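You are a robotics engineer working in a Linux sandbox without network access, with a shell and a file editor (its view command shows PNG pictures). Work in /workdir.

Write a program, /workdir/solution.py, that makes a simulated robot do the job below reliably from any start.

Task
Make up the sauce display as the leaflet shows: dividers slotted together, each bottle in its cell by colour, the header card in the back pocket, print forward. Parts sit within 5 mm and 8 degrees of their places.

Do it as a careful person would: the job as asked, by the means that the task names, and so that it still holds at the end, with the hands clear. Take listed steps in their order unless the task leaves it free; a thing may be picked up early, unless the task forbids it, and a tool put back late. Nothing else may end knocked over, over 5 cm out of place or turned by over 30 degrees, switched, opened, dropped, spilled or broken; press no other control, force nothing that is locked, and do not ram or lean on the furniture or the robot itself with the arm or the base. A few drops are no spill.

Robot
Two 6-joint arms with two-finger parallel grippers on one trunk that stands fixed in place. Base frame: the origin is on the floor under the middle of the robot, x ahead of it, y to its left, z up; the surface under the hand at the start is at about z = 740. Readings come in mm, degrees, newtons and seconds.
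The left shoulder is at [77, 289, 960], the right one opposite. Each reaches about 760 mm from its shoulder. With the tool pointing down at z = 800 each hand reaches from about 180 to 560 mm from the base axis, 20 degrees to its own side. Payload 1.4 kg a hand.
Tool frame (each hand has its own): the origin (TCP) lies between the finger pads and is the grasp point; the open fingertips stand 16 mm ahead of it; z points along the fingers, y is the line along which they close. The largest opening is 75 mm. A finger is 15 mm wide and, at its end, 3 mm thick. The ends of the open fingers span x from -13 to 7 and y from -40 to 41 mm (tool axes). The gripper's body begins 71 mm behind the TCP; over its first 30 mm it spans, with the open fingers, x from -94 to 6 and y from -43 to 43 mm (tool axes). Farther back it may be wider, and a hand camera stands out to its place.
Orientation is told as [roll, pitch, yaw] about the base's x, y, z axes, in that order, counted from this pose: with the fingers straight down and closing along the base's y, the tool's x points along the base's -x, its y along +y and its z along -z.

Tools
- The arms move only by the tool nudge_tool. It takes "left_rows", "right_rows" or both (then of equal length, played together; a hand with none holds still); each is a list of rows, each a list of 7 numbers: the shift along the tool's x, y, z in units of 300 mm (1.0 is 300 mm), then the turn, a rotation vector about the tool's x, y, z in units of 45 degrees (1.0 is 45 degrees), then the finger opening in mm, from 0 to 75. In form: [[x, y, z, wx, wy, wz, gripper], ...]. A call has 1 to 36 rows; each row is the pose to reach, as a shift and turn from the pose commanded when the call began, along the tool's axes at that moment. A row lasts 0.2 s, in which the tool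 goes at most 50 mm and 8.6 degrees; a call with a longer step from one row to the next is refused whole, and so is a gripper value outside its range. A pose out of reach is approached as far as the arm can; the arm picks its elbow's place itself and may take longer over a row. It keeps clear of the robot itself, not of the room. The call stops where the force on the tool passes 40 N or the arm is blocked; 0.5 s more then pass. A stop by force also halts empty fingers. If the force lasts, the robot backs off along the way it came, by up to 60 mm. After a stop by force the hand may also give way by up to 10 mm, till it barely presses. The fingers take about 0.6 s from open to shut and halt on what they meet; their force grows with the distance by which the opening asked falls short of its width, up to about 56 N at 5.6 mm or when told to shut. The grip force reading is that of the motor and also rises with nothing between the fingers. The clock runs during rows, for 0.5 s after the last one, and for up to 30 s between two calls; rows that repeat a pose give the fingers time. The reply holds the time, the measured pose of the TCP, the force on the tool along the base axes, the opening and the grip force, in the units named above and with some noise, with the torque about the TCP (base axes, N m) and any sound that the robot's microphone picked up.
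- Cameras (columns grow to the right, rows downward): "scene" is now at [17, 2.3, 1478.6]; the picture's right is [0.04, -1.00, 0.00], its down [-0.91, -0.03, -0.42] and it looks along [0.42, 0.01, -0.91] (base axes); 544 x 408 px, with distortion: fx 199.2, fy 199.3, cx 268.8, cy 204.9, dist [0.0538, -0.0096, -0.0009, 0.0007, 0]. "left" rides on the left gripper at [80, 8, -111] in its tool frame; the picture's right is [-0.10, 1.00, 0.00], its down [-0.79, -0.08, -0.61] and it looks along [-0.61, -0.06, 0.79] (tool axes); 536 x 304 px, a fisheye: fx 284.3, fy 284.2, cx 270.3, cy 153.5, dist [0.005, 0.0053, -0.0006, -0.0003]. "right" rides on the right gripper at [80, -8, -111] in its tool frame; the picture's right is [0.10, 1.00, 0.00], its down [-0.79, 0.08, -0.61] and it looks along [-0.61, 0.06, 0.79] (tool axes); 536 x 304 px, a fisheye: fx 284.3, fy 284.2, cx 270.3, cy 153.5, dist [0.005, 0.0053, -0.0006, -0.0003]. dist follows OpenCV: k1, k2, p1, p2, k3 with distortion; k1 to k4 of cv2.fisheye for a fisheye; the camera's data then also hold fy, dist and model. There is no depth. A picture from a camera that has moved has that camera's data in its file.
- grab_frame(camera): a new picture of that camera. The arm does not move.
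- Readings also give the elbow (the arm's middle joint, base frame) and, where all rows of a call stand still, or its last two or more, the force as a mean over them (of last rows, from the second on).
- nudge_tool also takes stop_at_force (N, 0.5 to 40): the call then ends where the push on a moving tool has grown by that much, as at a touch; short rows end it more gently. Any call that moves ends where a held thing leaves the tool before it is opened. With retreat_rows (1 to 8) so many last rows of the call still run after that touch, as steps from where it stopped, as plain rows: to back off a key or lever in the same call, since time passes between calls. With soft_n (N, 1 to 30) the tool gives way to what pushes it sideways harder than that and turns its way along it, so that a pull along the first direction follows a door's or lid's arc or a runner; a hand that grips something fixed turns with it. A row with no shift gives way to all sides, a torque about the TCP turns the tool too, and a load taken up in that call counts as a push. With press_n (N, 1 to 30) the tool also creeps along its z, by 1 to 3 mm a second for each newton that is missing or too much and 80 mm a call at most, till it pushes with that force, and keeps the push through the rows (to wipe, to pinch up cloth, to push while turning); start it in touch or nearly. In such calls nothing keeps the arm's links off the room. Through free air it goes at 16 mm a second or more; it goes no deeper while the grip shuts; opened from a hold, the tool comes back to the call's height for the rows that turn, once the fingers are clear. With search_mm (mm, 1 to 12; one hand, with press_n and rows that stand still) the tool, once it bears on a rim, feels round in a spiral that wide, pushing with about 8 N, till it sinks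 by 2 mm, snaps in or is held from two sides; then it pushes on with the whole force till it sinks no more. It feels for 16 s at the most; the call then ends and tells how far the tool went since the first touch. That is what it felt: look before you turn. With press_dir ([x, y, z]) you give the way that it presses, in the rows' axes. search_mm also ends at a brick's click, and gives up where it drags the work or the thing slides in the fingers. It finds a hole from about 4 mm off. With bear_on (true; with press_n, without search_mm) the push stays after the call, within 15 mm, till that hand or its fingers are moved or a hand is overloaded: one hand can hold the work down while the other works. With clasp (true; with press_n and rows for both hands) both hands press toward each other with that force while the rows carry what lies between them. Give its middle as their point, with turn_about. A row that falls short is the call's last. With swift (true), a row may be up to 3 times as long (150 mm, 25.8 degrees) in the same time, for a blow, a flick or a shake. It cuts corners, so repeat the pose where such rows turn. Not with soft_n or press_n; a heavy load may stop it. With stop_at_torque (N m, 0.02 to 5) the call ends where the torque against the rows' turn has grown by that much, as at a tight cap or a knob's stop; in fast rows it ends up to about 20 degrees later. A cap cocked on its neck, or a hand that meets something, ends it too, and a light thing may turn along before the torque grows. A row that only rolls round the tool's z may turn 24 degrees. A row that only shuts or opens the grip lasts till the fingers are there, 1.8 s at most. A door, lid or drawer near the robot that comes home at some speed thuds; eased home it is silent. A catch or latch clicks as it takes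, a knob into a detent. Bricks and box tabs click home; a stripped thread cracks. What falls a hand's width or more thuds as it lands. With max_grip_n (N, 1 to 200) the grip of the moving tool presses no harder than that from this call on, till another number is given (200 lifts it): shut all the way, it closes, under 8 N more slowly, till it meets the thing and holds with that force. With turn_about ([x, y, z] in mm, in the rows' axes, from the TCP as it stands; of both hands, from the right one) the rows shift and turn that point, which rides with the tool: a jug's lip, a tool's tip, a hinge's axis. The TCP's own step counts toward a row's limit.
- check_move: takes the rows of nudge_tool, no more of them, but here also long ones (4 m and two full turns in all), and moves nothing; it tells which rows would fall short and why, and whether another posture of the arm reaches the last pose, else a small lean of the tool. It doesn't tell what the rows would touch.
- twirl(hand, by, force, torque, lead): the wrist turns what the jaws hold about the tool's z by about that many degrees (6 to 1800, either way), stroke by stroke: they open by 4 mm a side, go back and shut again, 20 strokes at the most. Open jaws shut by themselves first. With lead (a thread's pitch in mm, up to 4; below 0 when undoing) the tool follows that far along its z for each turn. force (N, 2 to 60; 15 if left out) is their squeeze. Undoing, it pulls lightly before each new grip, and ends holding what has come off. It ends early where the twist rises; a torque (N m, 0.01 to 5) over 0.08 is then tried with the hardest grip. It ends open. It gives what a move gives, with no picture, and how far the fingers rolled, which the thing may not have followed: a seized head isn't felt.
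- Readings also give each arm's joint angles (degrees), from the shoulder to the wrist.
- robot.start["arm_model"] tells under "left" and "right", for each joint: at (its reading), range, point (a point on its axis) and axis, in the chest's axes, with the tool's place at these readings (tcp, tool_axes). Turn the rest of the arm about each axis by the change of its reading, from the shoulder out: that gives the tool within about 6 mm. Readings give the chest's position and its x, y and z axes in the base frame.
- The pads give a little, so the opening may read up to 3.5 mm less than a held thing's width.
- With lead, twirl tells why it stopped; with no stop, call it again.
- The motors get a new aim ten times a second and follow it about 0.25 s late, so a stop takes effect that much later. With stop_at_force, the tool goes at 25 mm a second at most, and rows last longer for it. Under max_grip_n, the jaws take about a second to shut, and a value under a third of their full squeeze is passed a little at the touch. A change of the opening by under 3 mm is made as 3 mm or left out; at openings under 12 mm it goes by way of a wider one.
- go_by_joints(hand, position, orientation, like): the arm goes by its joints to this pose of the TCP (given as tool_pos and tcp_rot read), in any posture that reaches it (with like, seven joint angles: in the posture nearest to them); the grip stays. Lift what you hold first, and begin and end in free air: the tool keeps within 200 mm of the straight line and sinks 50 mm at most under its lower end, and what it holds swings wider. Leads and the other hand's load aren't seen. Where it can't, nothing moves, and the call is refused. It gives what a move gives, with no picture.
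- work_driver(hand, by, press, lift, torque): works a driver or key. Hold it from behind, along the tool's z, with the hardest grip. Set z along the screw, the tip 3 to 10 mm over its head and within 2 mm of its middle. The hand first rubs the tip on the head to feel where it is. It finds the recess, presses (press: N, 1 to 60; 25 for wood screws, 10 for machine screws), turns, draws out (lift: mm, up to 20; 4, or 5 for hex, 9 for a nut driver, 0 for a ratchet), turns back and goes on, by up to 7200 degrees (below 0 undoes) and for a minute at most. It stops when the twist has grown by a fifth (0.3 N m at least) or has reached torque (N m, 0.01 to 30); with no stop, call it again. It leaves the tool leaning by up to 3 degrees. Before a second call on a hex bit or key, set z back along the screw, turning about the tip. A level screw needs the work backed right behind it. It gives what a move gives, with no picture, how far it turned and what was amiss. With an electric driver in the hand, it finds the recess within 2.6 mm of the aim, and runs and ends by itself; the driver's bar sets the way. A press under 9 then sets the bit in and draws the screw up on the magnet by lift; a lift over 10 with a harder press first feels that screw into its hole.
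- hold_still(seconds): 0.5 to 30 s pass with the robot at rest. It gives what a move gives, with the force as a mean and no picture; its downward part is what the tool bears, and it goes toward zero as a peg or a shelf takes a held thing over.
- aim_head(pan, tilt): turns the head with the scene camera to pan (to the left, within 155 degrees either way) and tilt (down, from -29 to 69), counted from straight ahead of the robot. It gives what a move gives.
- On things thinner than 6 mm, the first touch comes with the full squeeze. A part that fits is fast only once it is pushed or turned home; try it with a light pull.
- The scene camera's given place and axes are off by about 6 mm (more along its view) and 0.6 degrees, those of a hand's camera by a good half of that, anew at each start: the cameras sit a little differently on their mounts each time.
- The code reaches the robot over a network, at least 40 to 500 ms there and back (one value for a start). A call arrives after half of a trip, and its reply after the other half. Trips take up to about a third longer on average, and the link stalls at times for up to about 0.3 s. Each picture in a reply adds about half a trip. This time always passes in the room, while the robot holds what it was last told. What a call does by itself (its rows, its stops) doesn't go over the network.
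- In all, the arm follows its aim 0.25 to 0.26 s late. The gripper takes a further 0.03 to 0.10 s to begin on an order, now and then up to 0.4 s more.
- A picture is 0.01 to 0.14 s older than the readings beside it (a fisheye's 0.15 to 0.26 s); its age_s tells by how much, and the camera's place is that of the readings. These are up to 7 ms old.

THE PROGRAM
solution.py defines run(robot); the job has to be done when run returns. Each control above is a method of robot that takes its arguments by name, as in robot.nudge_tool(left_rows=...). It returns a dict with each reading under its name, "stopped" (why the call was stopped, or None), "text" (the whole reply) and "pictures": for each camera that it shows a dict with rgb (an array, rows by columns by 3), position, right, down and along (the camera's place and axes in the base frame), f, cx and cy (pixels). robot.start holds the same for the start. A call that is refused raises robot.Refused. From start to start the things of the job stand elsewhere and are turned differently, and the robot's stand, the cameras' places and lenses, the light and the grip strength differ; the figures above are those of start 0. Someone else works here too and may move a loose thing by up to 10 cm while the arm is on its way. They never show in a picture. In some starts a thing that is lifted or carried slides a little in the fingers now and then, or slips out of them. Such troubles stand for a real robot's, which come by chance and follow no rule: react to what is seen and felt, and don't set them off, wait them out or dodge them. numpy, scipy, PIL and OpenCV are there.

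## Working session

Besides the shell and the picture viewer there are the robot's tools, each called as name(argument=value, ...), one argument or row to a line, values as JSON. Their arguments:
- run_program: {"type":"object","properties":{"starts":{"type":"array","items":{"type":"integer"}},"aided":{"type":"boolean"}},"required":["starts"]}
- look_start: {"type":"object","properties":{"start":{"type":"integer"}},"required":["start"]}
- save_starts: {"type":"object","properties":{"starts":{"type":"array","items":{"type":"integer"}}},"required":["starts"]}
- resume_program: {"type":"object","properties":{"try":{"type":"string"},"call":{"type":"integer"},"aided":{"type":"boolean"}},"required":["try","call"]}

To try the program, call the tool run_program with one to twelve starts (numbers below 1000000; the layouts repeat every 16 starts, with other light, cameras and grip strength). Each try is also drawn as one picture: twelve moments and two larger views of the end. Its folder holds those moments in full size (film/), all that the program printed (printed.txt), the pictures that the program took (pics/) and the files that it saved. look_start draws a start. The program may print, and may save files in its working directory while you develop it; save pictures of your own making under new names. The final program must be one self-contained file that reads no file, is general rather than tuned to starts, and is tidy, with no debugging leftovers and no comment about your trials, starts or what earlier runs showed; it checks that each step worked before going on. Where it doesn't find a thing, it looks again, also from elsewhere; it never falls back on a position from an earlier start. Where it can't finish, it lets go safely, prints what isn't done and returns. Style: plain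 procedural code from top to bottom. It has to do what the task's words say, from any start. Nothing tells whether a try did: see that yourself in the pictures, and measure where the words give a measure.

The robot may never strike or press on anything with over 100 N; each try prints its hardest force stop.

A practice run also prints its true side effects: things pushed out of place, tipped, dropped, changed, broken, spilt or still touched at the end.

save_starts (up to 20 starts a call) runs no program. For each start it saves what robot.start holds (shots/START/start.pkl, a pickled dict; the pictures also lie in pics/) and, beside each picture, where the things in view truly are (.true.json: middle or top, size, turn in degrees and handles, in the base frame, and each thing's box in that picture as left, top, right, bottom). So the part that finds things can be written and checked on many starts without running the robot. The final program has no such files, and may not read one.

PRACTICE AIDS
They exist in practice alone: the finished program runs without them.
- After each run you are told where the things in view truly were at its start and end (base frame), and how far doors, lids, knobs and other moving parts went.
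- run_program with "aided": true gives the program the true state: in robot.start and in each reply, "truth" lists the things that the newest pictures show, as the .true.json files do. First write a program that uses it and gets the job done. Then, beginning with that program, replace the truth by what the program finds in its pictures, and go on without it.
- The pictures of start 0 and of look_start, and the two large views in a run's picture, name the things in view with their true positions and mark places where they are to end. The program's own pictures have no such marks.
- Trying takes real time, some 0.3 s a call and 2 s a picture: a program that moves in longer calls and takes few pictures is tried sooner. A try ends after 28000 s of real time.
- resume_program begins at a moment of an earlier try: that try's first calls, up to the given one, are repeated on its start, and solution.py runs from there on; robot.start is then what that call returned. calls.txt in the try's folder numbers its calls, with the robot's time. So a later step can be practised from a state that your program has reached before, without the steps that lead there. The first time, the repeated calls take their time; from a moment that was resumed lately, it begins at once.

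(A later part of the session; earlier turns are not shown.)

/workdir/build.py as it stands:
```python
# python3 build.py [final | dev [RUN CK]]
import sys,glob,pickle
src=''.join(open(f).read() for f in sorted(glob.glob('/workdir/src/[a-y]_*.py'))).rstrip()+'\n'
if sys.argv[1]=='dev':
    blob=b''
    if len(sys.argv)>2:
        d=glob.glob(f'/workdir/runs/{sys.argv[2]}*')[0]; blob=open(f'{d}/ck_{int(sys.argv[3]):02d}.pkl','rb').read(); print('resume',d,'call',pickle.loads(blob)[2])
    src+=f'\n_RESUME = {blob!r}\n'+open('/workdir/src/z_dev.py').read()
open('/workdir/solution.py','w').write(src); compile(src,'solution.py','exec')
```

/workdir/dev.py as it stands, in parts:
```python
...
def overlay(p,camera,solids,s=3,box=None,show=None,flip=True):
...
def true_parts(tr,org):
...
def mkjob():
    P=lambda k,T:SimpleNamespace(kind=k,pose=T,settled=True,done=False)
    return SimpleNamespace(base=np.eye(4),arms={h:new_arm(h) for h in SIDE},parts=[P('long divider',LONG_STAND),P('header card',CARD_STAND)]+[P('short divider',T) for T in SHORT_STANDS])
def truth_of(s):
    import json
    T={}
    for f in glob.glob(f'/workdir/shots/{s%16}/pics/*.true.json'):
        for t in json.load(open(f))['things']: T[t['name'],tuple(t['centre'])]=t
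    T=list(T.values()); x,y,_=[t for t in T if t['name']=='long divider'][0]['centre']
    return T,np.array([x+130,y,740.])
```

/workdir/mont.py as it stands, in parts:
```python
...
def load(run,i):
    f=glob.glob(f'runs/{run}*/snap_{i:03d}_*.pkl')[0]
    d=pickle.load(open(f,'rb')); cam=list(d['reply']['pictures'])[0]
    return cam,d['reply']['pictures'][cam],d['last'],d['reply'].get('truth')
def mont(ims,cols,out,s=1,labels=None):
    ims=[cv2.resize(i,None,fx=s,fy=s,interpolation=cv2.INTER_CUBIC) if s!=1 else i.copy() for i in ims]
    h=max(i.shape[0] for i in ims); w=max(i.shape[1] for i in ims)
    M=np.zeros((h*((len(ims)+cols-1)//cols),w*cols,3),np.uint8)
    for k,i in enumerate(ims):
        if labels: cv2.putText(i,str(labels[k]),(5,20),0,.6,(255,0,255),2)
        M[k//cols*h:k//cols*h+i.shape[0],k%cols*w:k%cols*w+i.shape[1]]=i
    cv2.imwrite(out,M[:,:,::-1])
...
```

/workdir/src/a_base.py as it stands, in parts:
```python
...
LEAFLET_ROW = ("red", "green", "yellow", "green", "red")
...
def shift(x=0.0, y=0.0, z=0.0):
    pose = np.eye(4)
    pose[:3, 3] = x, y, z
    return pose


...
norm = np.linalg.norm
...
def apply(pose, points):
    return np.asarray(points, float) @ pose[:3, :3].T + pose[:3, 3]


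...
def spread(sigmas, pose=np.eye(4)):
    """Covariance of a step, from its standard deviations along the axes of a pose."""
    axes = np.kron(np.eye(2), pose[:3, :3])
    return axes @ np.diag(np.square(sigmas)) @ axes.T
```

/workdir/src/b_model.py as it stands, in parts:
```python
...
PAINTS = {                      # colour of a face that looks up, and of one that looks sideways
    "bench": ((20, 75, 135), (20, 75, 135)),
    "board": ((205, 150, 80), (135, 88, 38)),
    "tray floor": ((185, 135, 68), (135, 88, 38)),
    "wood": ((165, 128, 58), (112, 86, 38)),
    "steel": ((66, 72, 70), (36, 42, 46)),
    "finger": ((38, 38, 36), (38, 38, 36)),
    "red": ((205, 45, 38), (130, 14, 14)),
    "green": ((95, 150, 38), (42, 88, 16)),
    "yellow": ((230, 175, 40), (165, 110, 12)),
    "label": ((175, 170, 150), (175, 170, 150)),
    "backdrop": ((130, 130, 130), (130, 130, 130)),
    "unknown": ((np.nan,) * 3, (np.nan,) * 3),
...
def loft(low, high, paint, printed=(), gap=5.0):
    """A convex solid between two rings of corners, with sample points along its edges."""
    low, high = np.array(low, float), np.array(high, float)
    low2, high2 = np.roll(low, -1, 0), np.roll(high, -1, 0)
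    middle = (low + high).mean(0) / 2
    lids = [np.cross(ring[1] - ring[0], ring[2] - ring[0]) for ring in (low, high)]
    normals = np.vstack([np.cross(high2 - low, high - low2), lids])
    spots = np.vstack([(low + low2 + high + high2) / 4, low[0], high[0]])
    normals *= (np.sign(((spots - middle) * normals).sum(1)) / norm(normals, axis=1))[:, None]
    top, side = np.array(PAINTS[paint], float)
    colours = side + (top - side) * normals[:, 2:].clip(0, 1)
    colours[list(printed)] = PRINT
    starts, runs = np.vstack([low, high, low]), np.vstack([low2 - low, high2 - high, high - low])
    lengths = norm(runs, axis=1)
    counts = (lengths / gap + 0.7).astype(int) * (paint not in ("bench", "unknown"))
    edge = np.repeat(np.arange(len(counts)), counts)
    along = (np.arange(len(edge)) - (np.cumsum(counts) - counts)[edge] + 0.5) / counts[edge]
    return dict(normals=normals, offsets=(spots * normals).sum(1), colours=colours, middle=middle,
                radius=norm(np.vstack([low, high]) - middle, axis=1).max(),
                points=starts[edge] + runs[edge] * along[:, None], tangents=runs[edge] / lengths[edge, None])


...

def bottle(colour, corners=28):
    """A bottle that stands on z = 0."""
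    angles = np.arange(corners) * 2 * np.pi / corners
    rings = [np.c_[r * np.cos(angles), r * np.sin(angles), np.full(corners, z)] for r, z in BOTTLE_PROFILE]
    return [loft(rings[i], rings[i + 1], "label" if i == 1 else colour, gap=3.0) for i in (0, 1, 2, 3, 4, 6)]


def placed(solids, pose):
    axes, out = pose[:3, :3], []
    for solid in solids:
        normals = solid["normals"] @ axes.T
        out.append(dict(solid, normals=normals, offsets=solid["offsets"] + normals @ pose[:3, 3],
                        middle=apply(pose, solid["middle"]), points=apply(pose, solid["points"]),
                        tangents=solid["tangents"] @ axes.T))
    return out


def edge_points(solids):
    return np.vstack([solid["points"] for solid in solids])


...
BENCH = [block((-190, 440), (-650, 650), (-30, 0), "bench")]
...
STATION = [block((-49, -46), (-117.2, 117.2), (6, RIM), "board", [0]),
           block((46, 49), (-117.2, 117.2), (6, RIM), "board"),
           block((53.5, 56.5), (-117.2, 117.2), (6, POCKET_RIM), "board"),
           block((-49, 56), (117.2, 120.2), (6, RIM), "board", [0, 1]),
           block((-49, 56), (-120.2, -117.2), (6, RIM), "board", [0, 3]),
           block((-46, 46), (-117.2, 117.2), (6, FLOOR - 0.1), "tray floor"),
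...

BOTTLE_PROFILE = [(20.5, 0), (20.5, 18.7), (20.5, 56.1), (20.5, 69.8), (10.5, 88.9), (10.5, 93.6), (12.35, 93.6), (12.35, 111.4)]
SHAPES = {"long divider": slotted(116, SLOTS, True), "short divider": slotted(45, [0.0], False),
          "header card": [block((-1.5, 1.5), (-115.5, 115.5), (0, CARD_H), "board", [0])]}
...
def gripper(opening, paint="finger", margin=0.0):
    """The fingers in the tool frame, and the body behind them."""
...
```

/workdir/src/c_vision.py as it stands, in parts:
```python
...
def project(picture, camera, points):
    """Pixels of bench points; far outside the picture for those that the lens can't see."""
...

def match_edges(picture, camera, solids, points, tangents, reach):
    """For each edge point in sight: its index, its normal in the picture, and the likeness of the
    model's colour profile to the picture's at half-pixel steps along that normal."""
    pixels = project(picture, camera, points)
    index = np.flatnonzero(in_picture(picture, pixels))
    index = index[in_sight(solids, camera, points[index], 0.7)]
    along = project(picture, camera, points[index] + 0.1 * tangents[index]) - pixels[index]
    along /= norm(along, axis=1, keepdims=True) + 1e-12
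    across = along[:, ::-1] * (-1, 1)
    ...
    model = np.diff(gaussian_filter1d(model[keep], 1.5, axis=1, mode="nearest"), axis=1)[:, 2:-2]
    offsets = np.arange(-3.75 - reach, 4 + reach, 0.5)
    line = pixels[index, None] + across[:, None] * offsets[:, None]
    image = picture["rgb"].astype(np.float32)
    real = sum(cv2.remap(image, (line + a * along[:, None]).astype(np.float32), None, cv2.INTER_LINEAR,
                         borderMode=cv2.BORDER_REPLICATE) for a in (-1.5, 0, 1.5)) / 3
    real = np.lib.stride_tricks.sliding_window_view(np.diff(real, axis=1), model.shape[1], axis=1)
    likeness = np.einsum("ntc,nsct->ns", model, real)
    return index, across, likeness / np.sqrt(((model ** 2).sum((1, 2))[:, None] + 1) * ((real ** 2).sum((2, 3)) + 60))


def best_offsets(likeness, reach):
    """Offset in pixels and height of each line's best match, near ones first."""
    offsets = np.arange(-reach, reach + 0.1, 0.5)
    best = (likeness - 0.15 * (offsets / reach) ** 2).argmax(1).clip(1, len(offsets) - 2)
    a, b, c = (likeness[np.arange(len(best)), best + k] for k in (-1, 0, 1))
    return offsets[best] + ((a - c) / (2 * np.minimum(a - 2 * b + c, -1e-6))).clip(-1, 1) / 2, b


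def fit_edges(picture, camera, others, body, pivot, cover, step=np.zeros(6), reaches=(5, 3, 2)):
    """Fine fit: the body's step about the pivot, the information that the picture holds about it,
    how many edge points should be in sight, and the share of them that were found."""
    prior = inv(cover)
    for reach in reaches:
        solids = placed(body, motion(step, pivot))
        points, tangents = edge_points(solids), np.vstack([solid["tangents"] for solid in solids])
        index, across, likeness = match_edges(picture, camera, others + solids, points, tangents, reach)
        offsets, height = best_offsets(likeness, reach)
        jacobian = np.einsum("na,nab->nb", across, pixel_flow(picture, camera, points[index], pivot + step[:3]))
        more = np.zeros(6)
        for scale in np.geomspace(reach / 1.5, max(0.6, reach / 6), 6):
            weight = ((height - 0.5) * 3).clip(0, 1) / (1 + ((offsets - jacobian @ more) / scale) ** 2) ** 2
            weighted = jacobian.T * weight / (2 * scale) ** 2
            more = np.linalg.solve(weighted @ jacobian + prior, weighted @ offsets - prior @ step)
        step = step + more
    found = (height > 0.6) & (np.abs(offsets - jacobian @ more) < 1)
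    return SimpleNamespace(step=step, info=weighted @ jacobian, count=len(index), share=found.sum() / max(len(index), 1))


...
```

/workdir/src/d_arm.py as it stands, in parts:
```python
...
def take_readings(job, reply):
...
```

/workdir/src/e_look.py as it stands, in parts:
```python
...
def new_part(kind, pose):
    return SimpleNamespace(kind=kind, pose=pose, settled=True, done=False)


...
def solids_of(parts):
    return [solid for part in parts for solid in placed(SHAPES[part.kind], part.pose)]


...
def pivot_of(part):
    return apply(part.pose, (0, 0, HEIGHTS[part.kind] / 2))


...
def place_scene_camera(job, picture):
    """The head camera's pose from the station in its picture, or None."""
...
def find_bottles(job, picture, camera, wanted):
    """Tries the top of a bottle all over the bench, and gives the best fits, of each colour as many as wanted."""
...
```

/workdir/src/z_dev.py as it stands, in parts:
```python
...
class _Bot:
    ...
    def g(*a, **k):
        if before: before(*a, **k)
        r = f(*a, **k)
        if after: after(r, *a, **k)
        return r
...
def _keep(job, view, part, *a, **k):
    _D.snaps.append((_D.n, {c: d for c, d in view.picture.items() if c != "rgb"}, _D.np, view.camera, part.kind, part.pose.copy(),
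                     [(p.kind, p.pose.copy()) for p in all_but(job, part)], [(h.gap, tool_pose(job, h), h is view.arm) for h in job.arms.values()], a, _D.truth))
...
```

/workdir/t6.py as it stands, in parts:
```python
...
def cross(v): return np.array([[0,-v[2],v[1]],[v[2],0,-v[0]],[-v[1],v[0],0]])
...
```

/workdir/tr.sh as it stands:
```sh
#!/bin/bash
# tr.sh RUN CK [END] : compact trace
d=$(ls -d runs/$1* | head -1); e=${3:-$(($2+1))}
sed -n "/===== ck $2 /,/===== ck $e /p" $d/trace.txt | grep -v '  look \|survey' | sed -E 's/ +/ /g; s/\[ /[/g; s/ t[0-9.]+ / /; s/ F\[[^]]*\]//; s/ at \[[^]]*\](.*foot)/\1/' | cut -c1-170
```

```bash
cd /workdir; sed -i 's/if c != "rgb"}, _D.np, view.camera/if c != "rgb"}, int(view.picture["rgb"].sum()), view.camera/' src/z_dev.py; python3 build.py dev 010 6; sed -n '229,233p' runs/010_start0/calls.txt; wc -l runs/010_start0/calls.txt
```

```text
resume /workdir/runs/010_start0 call 231
229 346.7 s nudge_tool
230 346.8 s grab_frame
231 347.0 s grab_frame
232 351.8 s nudge_tool
233 353.3 s nudge_tool
320 runs/010_start0/calls.txt
```

resume_program(
  try="010_start0",
  call=231,
  aided=true,
)

```text
start 0: the program ran to its end; ended at 822 s after 316 calls; force stops 0; side effects: none; picture: runs/011_start0/film.png
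truly, at the start (base frame, mm): long divider middle [335.0, 0.0, 780.0], turned -90.0 degrees; short divider middle [560.0, 250.0, 780.0], turned 0.0 degrees; short divider middle [560.0, 195.0, 780.0], turned 0.0 degrees; short divider middle [560.0, -195.0, 780.0], turned 0.0 degrees; short divider middle [560.0, -250.0, 780.0], turned 0.0 degrees; header card middle [590.0, 0.0, 838.0], turned -90.0 degrees; red sauce bottle middle [296.0, 321.0, 796.0], turned 138.0 degrees; red sauce bottle middle [453.0, 165.0, 796.0], turned -80.0 degrees; green sauce bottle middle [330.0, 227.0, 796.0], turned 64.0 degrees; green sauce bottle middle [504.0, 392.0, 796.0], turned -19.0 degrees; yellow sauce bottle middle [360.0, -342.0, 796.0], turned 110.0 degrees; yellow sauce bottle middle [468.0, 279.0, 796.0], turned -118.0 degrees; green sauce bottle middle [454.0, -191.0, 796.0], turned -95.0 degrees; green sauce bottle middle [568.0, -394.0, 796.0], turned -22.0 degrees; red sauce bottle middle [358.0, -215.0, 796.0], turned -60.0 degrees; red sauce bottle middle [444.0, -329.0, 796.0], turned 129.0 degrees
truly, at the end (base frame, mm): long divider middle [466.0, -1.0, 784.0], turned -90.0 degrees; short divider middle [466.0, 22.0, 784.0], turned 0.0 degrees; short divider middle [466.0, 70.0, 784.0], turned 0.0 degrees; short divider middle [466.0, -24.0, 784.0], turned 2.0 degrees; short divider middle [466.0, -71.0, 784.0], turned 0.0 degrees; header card middle [590.0, 0.0, 838.0], turned -90.0 degrees; red sauce bottle middle [296.0, 321.0, 796.0], turned 138.0 degrees; red sauce bottle middle [490.0, 93.0, 806.0], turned -94.0 degrees; green sauce bottle middle [442.0, 45.0, 806.0], turned 79.0 degrees; green sauce bottle middle [490.0, 44.0, 806.0], turned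 -109.0 degrees; yellow sauce bottle middle [491.0, 0.0, 806.0], turned 140.0 degrees; yellow sauce bottle middle [443.0, -2.0, 806.0], turned -118.0 degrees; green sauce bottle middle [454.0, -191.0, 796.0], turned -95.0 degrees; green sauce bottle middle [489.0, -45.0, 806.0], turned 53.0 degrees; red sauce bottle middle [358.0, -215.0, 796.0], turned -60.0 degrees; red sauce bottle middle [490.0, -94.0, 806.0], turned -156.0 degrees
 "solution.py", line 1192, in g
    r = f(*a, **k)
  File "solution.py", line 1109, in put
    check_seated(job, plan.part, plan.seat)
    ~~~~~~~~~~~~^^^^^^^^^^^^^^^^^^^^^^^^^^^
  File "solution.py", line 1192, in g
    r = f(*a, **k)
  File "solution.py", line 1088, in check_seated
    raise Trouble("the part does not stand in its place")
<run_path>.Trouble: the part does not stand in its place
```

```bash
cd /workdir; grep "=====\|plan\|-- lower\|TROUBLE" runs/011_start0/trace.txt | cut -c1-120; ./tr.sh 011 12 | sed -n '/-- take/,$p' | head -50; grep "part " runs/011_start0/trace.txt | grep -v "plan\|TROUBLE\|raise" | awk '{print $5,$6,$7,$8}' | sed 's/step//' | tr '\n' ';' | cut -c1-2500
```

```text
[231] ===== ck 6 yellow real 263s
[235] plan right cost 0.44 hold [  0.   0. 105.] tilt 25 angle 0 skew 0 part [-104.5 -342.6    0. ]
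[247] -- lower
[272] ===== ck 7 green real 322s
[275] plan left cost 0.51 hold [  0.   0. 105.] tilt 39 angle 15 skew 0 part [ 40.2 393.4   0. ]
[288] -- lower
[313] ===== ck 8 green real 386s
[316] plan right cost 0.46 hold [  0.   0. 105.] tilt 39 angle 0 skew 0 part [ 103.2 -395.4    0. ]
[328] -- lower
[354] ===== ck 9 red real 450s
[361] plan left cost 0.56 hold [  0.   0. 105.] tilt 32 angle -60 skew 0 part [-10.9 165.6  -0. ]
[374] -- lower
[399] ===== ck 10 red real 510s
[402] plan right cost 0.49 hold [  0.   0. 105.] tilt 32 angle 0 skew 0 part [ -20.4 -329.    -0. ]
[415] -- lower
[441] ===== ck 11 yellow real 567s
[444] plan left cost 2.39 hold [  0.   0. 105.] tilt 32 angle 0 skew 0 part [  3.7 279.8   0. ]
[457] -- lower
[483] ===== ck 12 green real 619s
[486] plan left cost 0.98 hold [  0.   0. 105.] tilt 25 angle -30 skew 0 part [-134.   227.1   -0. ]
[498] -- lower
[522] -- lower
[547] TROUBLE the part does not stand in its place 
    check_seated(job, plan.part, plan.seat)
[487] -- take
[488] L n15 at [-155.5 241.5 158.3] lag [-0.5 -1.8 1.1 -0.1 0.1 -0.2] gap 61.9 
[489] part green by left n264 sh0.52 step [-0.8 0. -0.4 0. 0. 0. ] foot [-135. 227.4 -0.1] up [0. -0.1] est-true [0. 0.3 -0.1] tilt 0 yaw 64.0
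[490] L n4 at [-147.9 233. 136.5] lag [0. -0.4 0.5 0.2 -0. -0. ] gap 61.9 
[491] part green by left n255 sh0.44 step [0.8 0.1 -0.5 0.1 0. -0. ] foot [-134.6 227.7 -0.2] up [0.1 -0.1] est-true [0.5 0.6 -0.2] tilt 0 yaw 64.0
[492] L n4 at [-139.2 229.7 118.8] lag [-1. 0.3 -1.3 0.4 0.2 0.1] gap 61.9 
[493] L n3 at [-137.3 228.7 109.5] lag [-0.5 0.4 -0.7 0.5 0.2 0.3] gap 61.9 
[494] L n3 at [-134.9 227.7 103.9] lag [-0.2 0.2 0.2 0.4 -0. 0.2] gap 61.9 
[495] L n2 at [-135. 227.7 103.3] lag [-0.1 0.2 0.8 0.1 0.2 0.1] gap 24.5 
[496] L n5 lag [4.5 -1.2 6.5 -0.2 -1. 0.1] gap 24.5 foot [-141.4 229.8 22.9]
[496] -- set_in
[497] L n10 lag [2.8 -2.2 4.5 -0. -0.7 0.4] gap 24.5 foot [-68.1 77.5 127.2]
[498] L n4 lag [5.8 -3.3 4.3 -0.3 -1.2 0.3] gap 24.5 foot [-31. 50.5 97.2]
[498] -- lower
[500] part green by left NO n245 sh0.16 step [0.4 -0.3 1.2 0. 0.4 0. ] foot [-30.8 50.8 97.1] up [1.2 -0.4] est-true [-1.6 1.5 -1.9] tilt 1 yaw 78.0
[500] part green by right n241 sh0.68 step [1.9 -0.1 1.4 -0.1 -0.9 0. ] foot [-28.2 50.3 98.4] up [0.3 -0.1] est-true [0.1 1.1 -0.6] tilt 1 yaw 78.0
[501] L n4 lag [4.7 -2.2 4. -0.5 -1. 0.2] gap 24.5 foot [-21.3 45.9 93.2]
[502] L n3 lag [2.4 -1.1 1.6 -0.5 -0.7 -0. ] gap 24.5 foot [-19.9 45.7 90.1]
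[504] part green by left NO n255 sh0.15 step [-0.5 0. -0.1 0.1 0.6 0. ] foot [-19.9 45.7 90. ] up [-0.3 -0.1] est-true [0.8 1.7 -0. ] tilt 1 yaw 79.0
[504] part green by right n253 sh0.61 step [0.1 0.2 -0.2 0.1 -0. 0. ] foot [-19.8 45.8 89.8] up [-0.4 -0.1] est-true [0.8 1.7 -0.2] tilt 1 yaw 79.0
[505] L n3 lag [3.4 -1.3 4.7 -0.6 -0.9 -0.1] gap 24.5 foot [-24.2 47.3 81.2]
[506] L n3 lag [3.5 -0.1 4.4 -0.6 -0.8 0.1] gap 24.5 foot [-22.5 45.4 79.6]
[507] L n3 lag [3.5 -0.9 6. -0.6 -0.8 0. ] gap 24.5 foot [-22.9 47.5 75.9]
[508] L n3 lag [2.6 -1.6 4.1 -0.4 -0.6 -0. ] gap 24.5 foot [-21.5 47.2 72.3]
[509] L n3 lag [3. -1.2 2. -0.4 -0.5 0.1] gap 24.5 foot [-22.8 46.2 68.9]
[510] L n3 lag [2.7 -0.2 1.4 -0.3 -0.3 0.1] gap 24.5 foot [-22.1 45.6 64. ]
[511] L n3 lag [2.8 -1.1 2.3 -0.3 -0.4 0.1] gap 24.5 foot [-23.1 47.6 57.6]
[512] L n3 lag [3.3 0.2 1.5 -0.3 -0.6 0.3] gap 24.5 foot [-23.5 45.5 52.9]
[513] L n3 lag [2.9 -0.6 1.5 -0.4 -0.5 0.2] gap 24.5 foot [-23.1 46.4 47.4]
[514] L n3 lag [3.4 -0.5 2.1 -0.4 -0.5 0.3] gap 24.5 foot [-23.6 46.3 41.3]
[515] L n4 lag [3. -0.7 0.7 -0.3 -0.6 0.2] gap 24.5 foot [-23.3 46.3 33.7]
[516] L n4 lag [2.6 -0.6 1.3 -0.2 -0.5 0.2] gap 24.5 foot [-22.6 46.1 24.2]
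[517] L n4 lag [2.7 -0.6 1.6 -0.3 -0.6 0.2] gap 24.5 foot [-23. 46.2 14.8]
[518] L n3 lag [2.5 -0.6 0.7 -0.3 -0.5 0.2] gap 24.5 foot [-22.7 46.2 10.3]
[520] part green by left NO n193 sh0.17 step [-0.2 -0. -0. -0. -0. 0. ] foot [-23. 46. 9.9] up [0.1 -0. ] est-true [0.1 1. -0.1] tilt 1 yaw 79.0
[520] part green by right NO n80 sh0.34 step [-0.2 0.2 0.6 -0. -0.1 0. ] foot [-23. 46. 9.9] up [0.1 -0. ] est-true [0.1 1. -0.1] tilt 1 yaw 79.0
[520] part green by left NO n190 sh0.19 step [-0.7 -0. -0.1 0.4 1.3 0. ] foot [-23. 46. 9.9] up [0.1 -0. ] est-true [0.1 1. -0.1] tilt 1 yaw 79.0
[520] part green by right n126 sh0.42 step [-7.2 1.9 2.2 0.1 0.5 -0. ] foot [-30.6 48.1 12.1] up [0.6 -0.1] est-true [-7. 2.9 2. ] tilt 1 yaw 79.0
[521] L n10 lag [1.6 -1.6 9.8 -0.8 -1. -0. ] gap 24.5 foot [-34.1 50.2 96.8]
[522] L n4 lag [4.4 -0.7 3.9 -0.4 -1. 0. ] gap 24.5 foot [-28.8 48.2 97.8]
[522] -- lower
[524] part green by left NO n240 sh0.12 step [0.4 -0.7 -0.3 -0.3 -0.3 0. ] foot [-29.3 47.5 97.8] up [1. -0.4] est-true [-6.4 3.1 1.8] tilt 1 yaw 79.0
[524] part green by right n234 sh0.66 step [6.7 -1.9 -1.9 -0.3 -1.7 0. ] foot [-21.2 45.2 96. ] up [-0.7 -0. ] est-true [0.1 1.1 -0. ] tilt 1 yaw 79.0
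[525] L n3 lag [3.1 0.2 2.3 -0.2 -0.2 0.1] gap 24.5 foot [-20.1 45.6 92.1]
[526] L n3 lag [2.5 -0.4 2.5 -0.3 -0.2 0.1] gap 24.5 foot [-22.1 47.5 86.4]
[528] part green by left NO n262 sh0.14 step [0.1 0. 0.7 0.1 0.6 0. ] foot [-22. 47.5 86.5] up [-0.1 -0.1] est-true [-0. 1.4 0.5] tilt 2 yaw 79.0
[528] part green by right n249 sh0.60 step [0.7 0. -0.6 0.3 0.5 0. ] foot [-22. 47.6 86. ] up [0.5 -0.3] est-true [0.5 1.3 0. ] tilt 2 yaw 79.0
[529] L n3 lag [2.9 -1.1 5.9 -0.9 -1. 0.2] gap 24.5 foot [-24.6 48.6 77.2]
[530] L n3 lag [3.4 -1.1 7.1 -0.9 -1.1 0.1] gap 24.5 foot [-23.1 46.9 70.5]
[531] L n3 lag [2.7 -0.9 4.7 -0.6 -0.8 -0.1] gap 24.5 foot [-21.5 46. 67.4]
right n293 sh0.70 ;right n277 sh0.70 ;right n286 sh0.52 ;left n249 sh0.77 ;right n284 sh0.49 ;left n249 sh0.86 ;right n132 sh0.61 ;left n85 sh0.98 ;left n158 sh0.76 ;right n171 sh0.67 ;left n219 sh0.78 ;left n231 sh0.65 ;left n187 sh0.48 ;right n252 sh0.58 ;left n187 sh0.50 ;right n232 sh0.68 ;left NO n135 sh0.25;right n43 sh0.65 ;left NO n117 sh0.33;right n110 sh0.57 ;right n232 sh0.79 ;right n234 sh0.70 ;right n201 sh0.57 ;left NO n217 sh0.39;right n199 sh0.56 ;left n232 sh0.45 ;right n136 sh0.40 ;left n48 sh0.81 ;left n128 sh0.49 ;right NO n131 sh0.33;left n244 sh0.73 ;left n221 sh0.62 ;left n209 sh0.44 ;right n254 sh0.70 ;left n204 sh0.46 ;right n241 sh0.77 ;left NO n190 sh0.29;right n46 sh0.80 ;left NO n137 sh0.37;right n127 sh0.76 ;right n242 sh0.70 ;right n275 sh0.61 ;right n250 sh0.55 ;left n242 sh0.79 ;right n240 sh0.48 ;left n226 sh0.81 ;right NO n196 sh0.28;left n43 sh0.93 ;left n112 sh0.71 ;right n202 sh0.44 ;left n235 sh0.88 ;left n266 sh0.87 ;left n204 sh0.61 ;right n301 sh0.71 ;left n201 sh0.64 ;right n293 sh0.77 ;left n194 sh0.63 ;right n121 sh0.86 ;left n146 sh0.58 ;right n182 sh0.83 ;left n264 sh0.52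 ;left n255 sh0.44 ;left NO n245 sh0.16;right n241 sh0.68 ;left NO n255 sh0.15;right n253 sh0.61 ;left NO n193 sh0.17;right NO n80 sh0.34;left NO n190 sh0.19;right n126 sh0.42 ;left NO n240 sh0.12;right n234 sh0.66 ;left NO n262 sh0.14;right n249 sh0.60 ;left NO n190 sh0.19;right NO n74 sh0.31;left NO n181 sh0.20;right NO n139 sh0.34;left NO n223 sh0.30;right NO n141 sh0.40;not stand in its;
```

```bash
cd /workdir; cat >> dev.py <<'E'
def snaps(run):
    d=glob.glob(f'/workdir/runs/{run}*')[0]; S,org=pickle.load(open(d+'/snaps.pkl','rb'))
    try: idx=pickle.load(open(d+'/idx.pkl','rb'))
    except Exception:
        idx={int(cv2.imread(f).sum()):f for f in glob.glob(d+'/pics/*.png')}; pickle.dump(idx,open(d+'/idx.pkl','wb'))
    out=[]
    for n,p,key,cam,kind,pose,rest,hands,a,truth in S:
        out.append(SimpleNamespace(n=n,p=p,file=idx[key],cam=cam,kind=kind,pose=pose,rest=rest,hands=hands,args=a,truth=truth,org=org,run=run))
    return out
def unpack(s):
    p=dict(s.p,rgb=cv2.imread(s.file)[...,::-1].copy())
    others=BENCH+STATION+solids_of([new_part(k,T) for k,T in s.rest])+[x for g,T,own in s.hands for x in placed(gripper(g,'unknown',1 if own else 4),T)]
    return p,others,new_part(s.kind,s.pose.copy())
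def crop(s,part=None,size=360,half=None):
    p,others,pt=unpack(s); pt=part or pt; body=solids_of([pt]); u=project(p,s.cam,edge_points(body)); u=u[u[:,0]>-500]
    c=(u.min(0)+u.max(0))/2; h=half or max(u.max(0)-u.min(0))/2+12; k=size/(2*h)
    im=overlay(p,s.cam,others+body,k,show=body,flip=False)
    im=cv2.getRectSubPix(im,(size,size),tuple(map(float,c*k))); im=np.ascontiguousarray(im[::-1,::-1])
    cv2.putText(im,f'{s.run}:{s.n}',(3,14),0,.5,(255,255,255),1); return im
E
cat mont.py | head -12; python3 - <<'E'
from dev import *
S=snaps('011'); sel=[s for s in S if s.n in (491,504,520,547)]
sel=[s for s in S if s.n in (491,504)]+[s for s in S if s.n==520][:2]+[s for s in S if s.n>=546]+[s for s in S if s.kind=='red'][2:3]
mont([crop(s) for s in sel],4,'tmp/a.png',1)
E
```

```text
import sys,glob,pickle,cv2,numpy as np
def load(run,i):
    f=glob.glob(f'runs/{run}*/snap_{i:03d}_*.pkl')[0]
    d=pickle.load(open(f,'rb')); cam=list(d['reply']['pictures'])[0]
    return cam,d['reply']['pictures'][cam],d['last'],d['reply'].get('truth')
def mont(ims,cols,out,s=1,labels=None):
    ims=[cv2.resize(i,None,fx=s,fy=s,interpolation=cv2.INTER_CUBIC) if s!=1 else i.copy() for i in ims]
    h=max(i.shape[0] for i in ims); w=max(i.shape[1] for i in ims)
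    M=np.zeros((h*((len(ims)+cols-1)//cols),w*cols,3),np.uint8)
    for k,i in enumerate(ims):
        if labels: cv2.putText(i,str(labels[k]),(5,20),0,.6,(255,0,255),2)
        M[k//cols*h:k//cols*h+i.shape[0],k%cols*w:k%cols*w+i.shape[1]]=i
```

View /workdir/tmp/a.png

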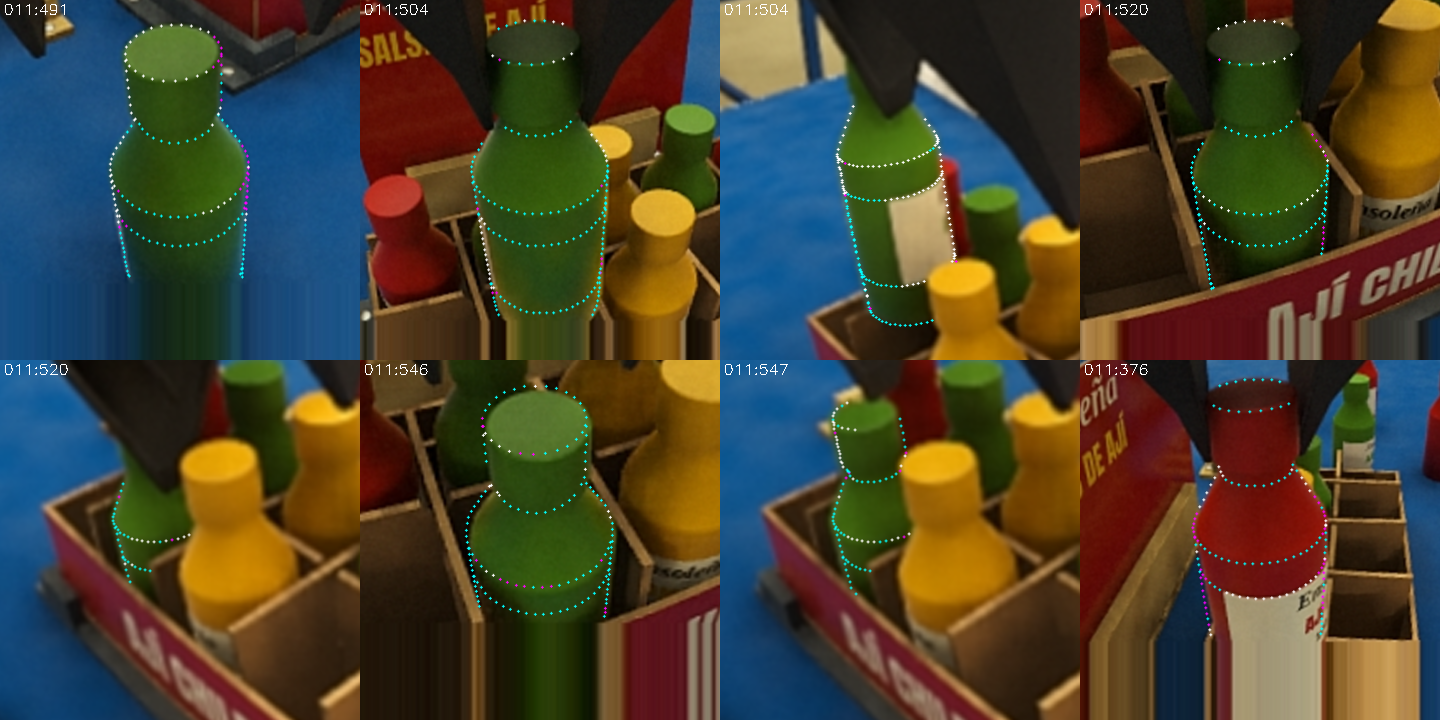

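```bash
cd /workdir; cat > t23.py <<'E'
from dev import *
import dev,inspect
S=[s for r in sys.argv[1:] for s in snaps(r) if s.kind in LEAFLET_ROW]
S=[s for i,s in enumerate(S) if not any(t.file==s.file for t in S[:i])]
def truepose(s):
    c=[np.array(t['centre'])-s.org for t in s.truth if t['name'].startswith(s.kind)]
    return min(c,key=lambda x:norm(x-apply(s.pose,(0,0,56))))
def mkb(colour,mode,corners=28):
    angles=np.arange(corners)*2*np.pi/corners
    rings=[np.c_[r*np.cos(angles),r*np.sin(angles),np.full(corners,z)] for r,z in BOTTLE_PROFILE]
    out=[loft(rings[i],rings[i+1],colour,gap=3.0) for i in (0,1,2,3,4,6)]
    top,side=np.array(PAINTS[colour],float)
    for i,o in enumerate(out):
        if mode=='orig':
            if i==1: o['colours'][:]=PAINTS['label'][0]
            continue
        o['colours'][:]=side*.7+top*.3
        if i==5 and 'T' in mode: o['colours'][-1]=top
        if i==1 and 'u' in mode: o['colours'][:]=np.nan
        if i<=1 and 'U' in mode: o['colours'][:]=np.nan
    return out
src=open('src/c_vision.py').read(); a=src.index('def match_edges'); b=src.index('def best_offsets'); M=src[a:b]
FREE=M.replace('''    return index, across, likeness / np.sqrt(''','''    shape = norm(model, axis=2)
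    free = norm(np.einsum("nt,nsct->nsc", shape, real), axis=2)
    likeness = np.maximum(likeness, W * free)
    return index, across, likeness / np.sqrt(''')
def ev(args):
    mode,W=args; dev.W=W; exec(FREE,vars(dev))
    for c in ('red','green','yellow'): SHAPES[c]=mkb(c,mode)
    R=[]
    for s in S:
        p,others,pt=unpack(s); t=truepose(s); pt.pose[:3,3]+=t-pivot_of(pt); d=t-s.cam[:3,3]; dist=norm(d); d/=dist; h=np.cross(d,(0,0,1)); h/=norm(h); v=np.cross(h,d)
        f=dev.fit_edges(p,s.cam,others,solids_of([pt]),t,spread([1.5,1.5,1.5,.5,.5,.01]))
        pt.pose[:3,3]+=h*9; g=dev.fit_edges(p,s.cam,others,solids_of([pt]),t+h*9,spread([1.5,1.5,1.5,.5,.5,.01]))
        R.append((dist<215,t[2]<70 and abs(t[0])<50 and abs(t[1])<120,f.count,f.share,f.step[:3]@h,f.step[:3]@v,f.step[:3]@d,g.share if abs(9+g.step[:3]@h)>3 else 0))
    R=np.array(R); o=[]
    for own in (1,0):
        for seat in (0,1):
            r=R[(R[:,0]==own)&(R[:,1]==seat)]
            o.append(f"n{np.median(r[:,2]):3.0f} sh{r[:,3].min():.2f}/{np.median(r[:,3]):.2f} x{r[:,7].max():.2f} e{np.sqrt((r[:,4:7]**2).mean(0)).round(1)}")
    return f'{mode:5}{W} '+' | '.join(o)
from multiprocessing import Pool
print(len(S),'own/free | own/seated | helper/free | helper/seated'); print('\n'.join(Pool(2).map(ev,[('orig',0),('a',0),('aT',0),('u',0),('uT',0),('UT',0),('a',.85),('aT',.85),('aT',1),('uT',.85)],1)))
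E
time python3 t23.py 011
```

```text
76 own/free | own/seated | helper/free | helper/seated
orig 0 n235 sh0.12/0.56 x0.14 e[0.8 0.6 0.8] | n170 sh0.20/0.37 x0.14 e[0.6 0.5 0.7] | n248 sh0.40/0.70 x0.21 e[0.5 0.6 0.7] | n111 sh0.26/0.78 x0.25 e[0.7 0.7 0.2]
a    0 n 81 sh0.07/0.59 x0.19 e[0.7 0.4 0.6] | n 59 sh0.02/0.35 x0.26 e[0.8 0.4 0.4] | n101 sh0.40/0.67 x0.19 e[0.4 0.7 0.5] | n 43 sh0.00/0.65 x0.26 e[0.5 0.2 0.1]
aT   0 n 90 sh0.06/0.52 x0.17 e[0.7 0.5 0.6] | n 74 sh0.07/0.39 x0.24 e[0.7 0.5 0.4] | n104 sh0.45/0.68 x0.20 e[0.4 0.7 0.5] | n 43 sh0.00/0.76 x0.26 e[0.5 0.2 0.1]
u    0 n 53 sh0.12/0.77 x0.23 e[0.7 0.4 0.5] | n 51 sh0.06/0.33 x0.16 e[0.7 0.4 0.3] | n 64 sh0.38/0.76 x0.25 e[0.4 0.8 0.5] | n 38 sh0.00/0.65 x0.36 e[0.4 0.2 0.1]
uT   0 n 62 sh0.06/0.68 x0.21 e[0.7 0.5 0.4] | n 59 sh0.12/0.40 x0.14 e[0.7 0.5 0.4] | n 64 sh0.38/0.78 x0.25 e[0.4 0.8 0.5] | n 38 sh0.00/0.76 x0.36 e[0.5 0.2 0.1]
UT   0 n 58 sh0.08/0.68 x0.21 e[0.7 0.5 0.4] | n 59 sh0.12/0.40 x0.14 e[0.7 0.5 0.4] | n 40 sh0.71/0.98 x0.13 e[0.4 0.5 0.4] | n 38 sh0.00/0.76 x0.36 e[0.5 0.2 0.1]
a    0.85 n 81 sh0.52/0.81 x0.29 e[0.7 0.5 0.6] | n 64 sh0.50/0.71 x0.29 e[0.6 0.5 0.5] | n102 sh0.67/0.83 x0.36 e[0.4 0.7 0.5] | n 43 sh0.45/0.82 x0.63 e[0.6 0.2 0.1]
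aT   0.85 n 90 sh0.52/0.74 x0.27 e[0.7 0.5 0.6] | n 78 sh0.53/0.75 x0.27 e[0.6 0.5 0.5] | n103 sh0.69/0.87 x0.38 e[0.4 0.7 0.5] | n 43 sh0.45/0.80 x0.63 e[0.6 0.2 0.1]
aT   1 n 90 sh0.60/0.81 x0.30 e[0.7 0.5 0.7] | n 78 sh0.52/0.76 x0.30 e[0.6 0.5 0.5] | n105 sh0.60/0.88 x0.39 e[0.5 0.8 0.6] | n 43 sh0.42/0.83 x0.76 e[0.6 0.2 0.1]
uT   0.85 n 61 sh0.44/0.80 x0.27 e[0.7 0.5 0.5] | n 59 sh0.57/0.69 x0.22 e[0.6 0.5 0.4] | n 64 sh0.53/0.88 x0.37 e[0.4 0.8 0.5] | n 38 sh0.45/0.81 x0.66 e[0.6 0.2 0.1]
real	0m28.520s
user	0m55.569s
sys	0m0.162s
```

```bash
cd /workdir; python3 - <<'E'
p='src/b_model.py'; s=open(p).read()
a=s.index("def bottle("); b=s.index("def placed")
s=s[:a]+'''def bottle(colour, corners=28):
    """A bottle that stands on z = 0. Its label and its gloss make its colour uncertain."""
    angles = np.arange(corners) * 2 * np.pi / corners
    rings = [np.c_[r * np.cos(angles), r * np.sin(angles), np.full(corners, z)] for r, z in BOTTLE_PROFILE]
    return [dict(loft(rings[i], rings[i + 1], colour, gap=3.0), glossy=True) for i in (0, 1, 2, 4)]


'''+s[b:]
s=s.replace("[(20.5, 0), (20.5, 18.7), (20.5, 56.1), (20.5, 69.8),","[(20.5, 0), (20.5, 69.8),")
s=s.replace('''    "red": ((205, 45, 38), (130, 14, 14)),
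    "green": ((95, 150, 38), (42, 88, 16)),
    "yellow": ((230, 175, 40), (165, 110, 12)),
    "label": ((175, 170, 150), (175, 170, 150)),
''','''    "red": ((150, 23, 21), (150, 23, 21)),
    "green": ((58, 107, 23), (58, 107, 23)),
    "yellow": ((185, 130, 20), (185, 130, 20)),
''')
s=s.replace("colours=colours, middle=middle,","colours=colours, glossy=False, middle=middle,")
open(p,'w').write(s)
p='src/c_vision.py'; s=open(p).read()
s=s.replace("def match_edges(picture, camera, solids, points, tangents, reach):","def match_edges(picture, camera, solids, points, tangents, reach, any_colour):")
s=s.replace('''    return index, across, likeness / np.sqrt(''','''    if any_colour:
        likeness = np.maximum(likeness, 0.85 * norm(np.einsum("nt,nsct->nsc", norm(model, axis=2), real), axis=2))
    return index, across, likeness / np.sqrt(''')
s=s.replace("others + solids, points, tangents, reach)",'others + solids, points, tangents, reach, body[0]["glossy"])')
open(p,'w').write(s)
p='dev.py'; s=open(p).read(); s=s.replace("X,T,2);","X,T,2,sh[0]['glossy']);"); open(p,'w').write(s)
E
python3 t17.py | head -18
```

```text
0 r2>2(0.9) r1>1(0.8) r1>1(0.8) g2>2(0.8) y1>1(0.9) g3>3(0.5) y1>1(0.8) g4>4(0.7) g2>1(0.7) r11>13(0.6)
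1 r0>0(0.8) r1>2(0.7) g1>1(0.7) g1>1(0.6) g4>4(0.8) y0>0(0.9)
2 r1>1(0.8) r1>1(0.9) r1>1(0.7) y0>1(0.9) g1>1(0.8) r1>1(0.8) g4>2(0.7) y1>2(0.9) g3>2(0.8) g4>4(0.7)
3 r1>1(0.8) g3>3(0.7) g2>2(0.8) y1>1(1.0) g1>1(0.8) r2>1(0.6)
4 r2>2(0.9) r2>2(0.8) r1>1(0.7) g0>0(0.7) g5>4(0.9) y4>1(0.8) r1>1(0.8) g4>4(0.7) g3>3(0.4) y0>0(0.8)
5 r0>0(0.8) r1>1(0.8) r3>3(0.8) g2>3(0.3) y0>0(0.9) g2>2(0.5) g4>2(0.8) y1>1(1.0) g3>4(0.7)
6 r2>2(0.9) r2>2(0.7) y1>0(1.0) y1>0(0.8) r1>1(0.8) r2>2(0.7) g2>2(0.5) g4>3(0.8) g7>7(0.6) g3>3(0.8)
7 r1>1(0.8) r2>2(0.8) r2>3(0.8) r2>2(0.8) g4>3(0.8) g3>2(0.8) y1>0(0.9) y1>1(0.9) g1>0(0.7) g2>2(0.5)
8 r5>5(0.9) r1>1(0.8) r1>2(0.4) g4>4(0.6) g2>2(0.5) g1>1(0.7) g2>2(0.8) y1>1(0.9) r1>1(0.3)
9 r1>0(0.7) r1>1(0.7) r2>2(0.5) g3>2(0.6) y1>2(0.9) y1>0(0.8) g4>3(0.8) g4>4(0.7) g1>1(0.6) r3>2(0.7)
10 r2>2(0.8) r0>0(0.9) r1>1(0.8) g2>2(0.8) g1>1(0.6) g3>3(0.7) y1>0(0.9) r18>13(0.6)
11 r2>2(0.8) r3>4(0.5) g1>1(0.7) y0>1(0.9) r1>1(0.8) r3>4(1.0) y1>1(1.0) g3>2(0.7) g1>1(0.7) g3>2(0.5)
12 r0>1(0.8) r1>1(0.8) g1>1(0.6) g4>4(0.7) y1>1(0.8)
13 r1>1(0.7) r2>2(0.8) r2>2(0.8) g4>4(0.8) g2>1(0.8) y0>1(0.9) g2>2(0.6) y4>1(0.9) g20>19(0.3) r11>8(0.4)
14 r1>2(0.9) r2>2(0.8) r1>1(0.8) g4>4(0.9) y0>0(1.0) g2>2(0.8) y6>5(1.0) r11>11(0.3)
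15 r1>1(0.7) r1>1(0.7) r1>1(0.6) g0>0(0.6) g3>3(0.8) g0>0(0.7) g2>2(0.8) y1>1(0.8) y1>0(0.7)
[[ 1.53  1.51]
 [ 3.91  3.78]
```

```bash
cd /workdir; cat > t24.py <<'E'
from dev import *
import dev
OLD={"red":((205,45,38),(130,14,14)),"green":((95,150,38),(42,88,16)),"yellow":((230,175,40),(165,110,12))}
D=[]
for s in range(16):
    st=pickle.load(open(f'shots/{s}/start.pkl','rb')); T,org=truth_of(s); p=st['pictures']['scene']
    job=mkjob(); take_readings(job,st); job.base=shift(*-org); D.append((job,p,place_scene_camera(job,p),[(k,x) for k,x in true_parts(T,org) if k in LEAFLET_ROW]))
def ev(a):
    mix,top,gl=a
    for c,(t,sd) in OLD.items():
        B=bottle(c); t=np.array(t); sd=np.array(sd)
        for i,o in enumerate(B): o['colours'][:]=sd+(t-sd)*mix[i]; o['glossy']=gl
        if top: B[-1]['colours'][-1]=t
        SHAPES[c]=B
    E=[]
    for job,p,cam,B in D:
        for f in find_bottles(job,p,cam,dict(red=4,green=4,yellow=2)):
            E.append(min([norm(x[:2,3]-f.pose[:2,3]) for k,x in B if k==f.kind]))
    E=np.array(E); return f'{a} good {(E<6).sum()} mid {((E>=6)&(E<30)).sum()} false {(E>=30).sum()} pct {np.percentile(E[E<6],[50,90])}'
from multiprocessing import Pool
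print('\n'.join(Pool(2).map(ev,[((.3,)*4,0,True),((.3,)*4,0,False),((.3,)*4,1,False),((.3,)*4,1,True),((0,)*4,1,False),((0,.45,0,0),1,False)],1)))
E
python3 t24.py
```

```text
((0.3, 0.3, 0.3, 0.3), 0, True) good 134 mid 6 false 2 pct [1.43 3.8 ]
((0.3, 0.3, 0.3, 0.3), 0, False) good 124 mid 6 false 1 pct [2.06 4.73]
((0.3, 0.3, 0.3, 0.3), 1, False) good 130 mid 5 false 1 pct [0.92 2.38]
((0.3, 0.3, 0.3, 0.3), 1, True) good 135 mid 5 false 2 pct [0.89 2.25]
((0, 0, 0, 0), 1, False) good 126 mid 5 false 2 pct [1.16 3.23]
((0, 0.45, 0, 0), 1, False) good 134 mid 3 false 1 pct [0.59 1.3 ]
```

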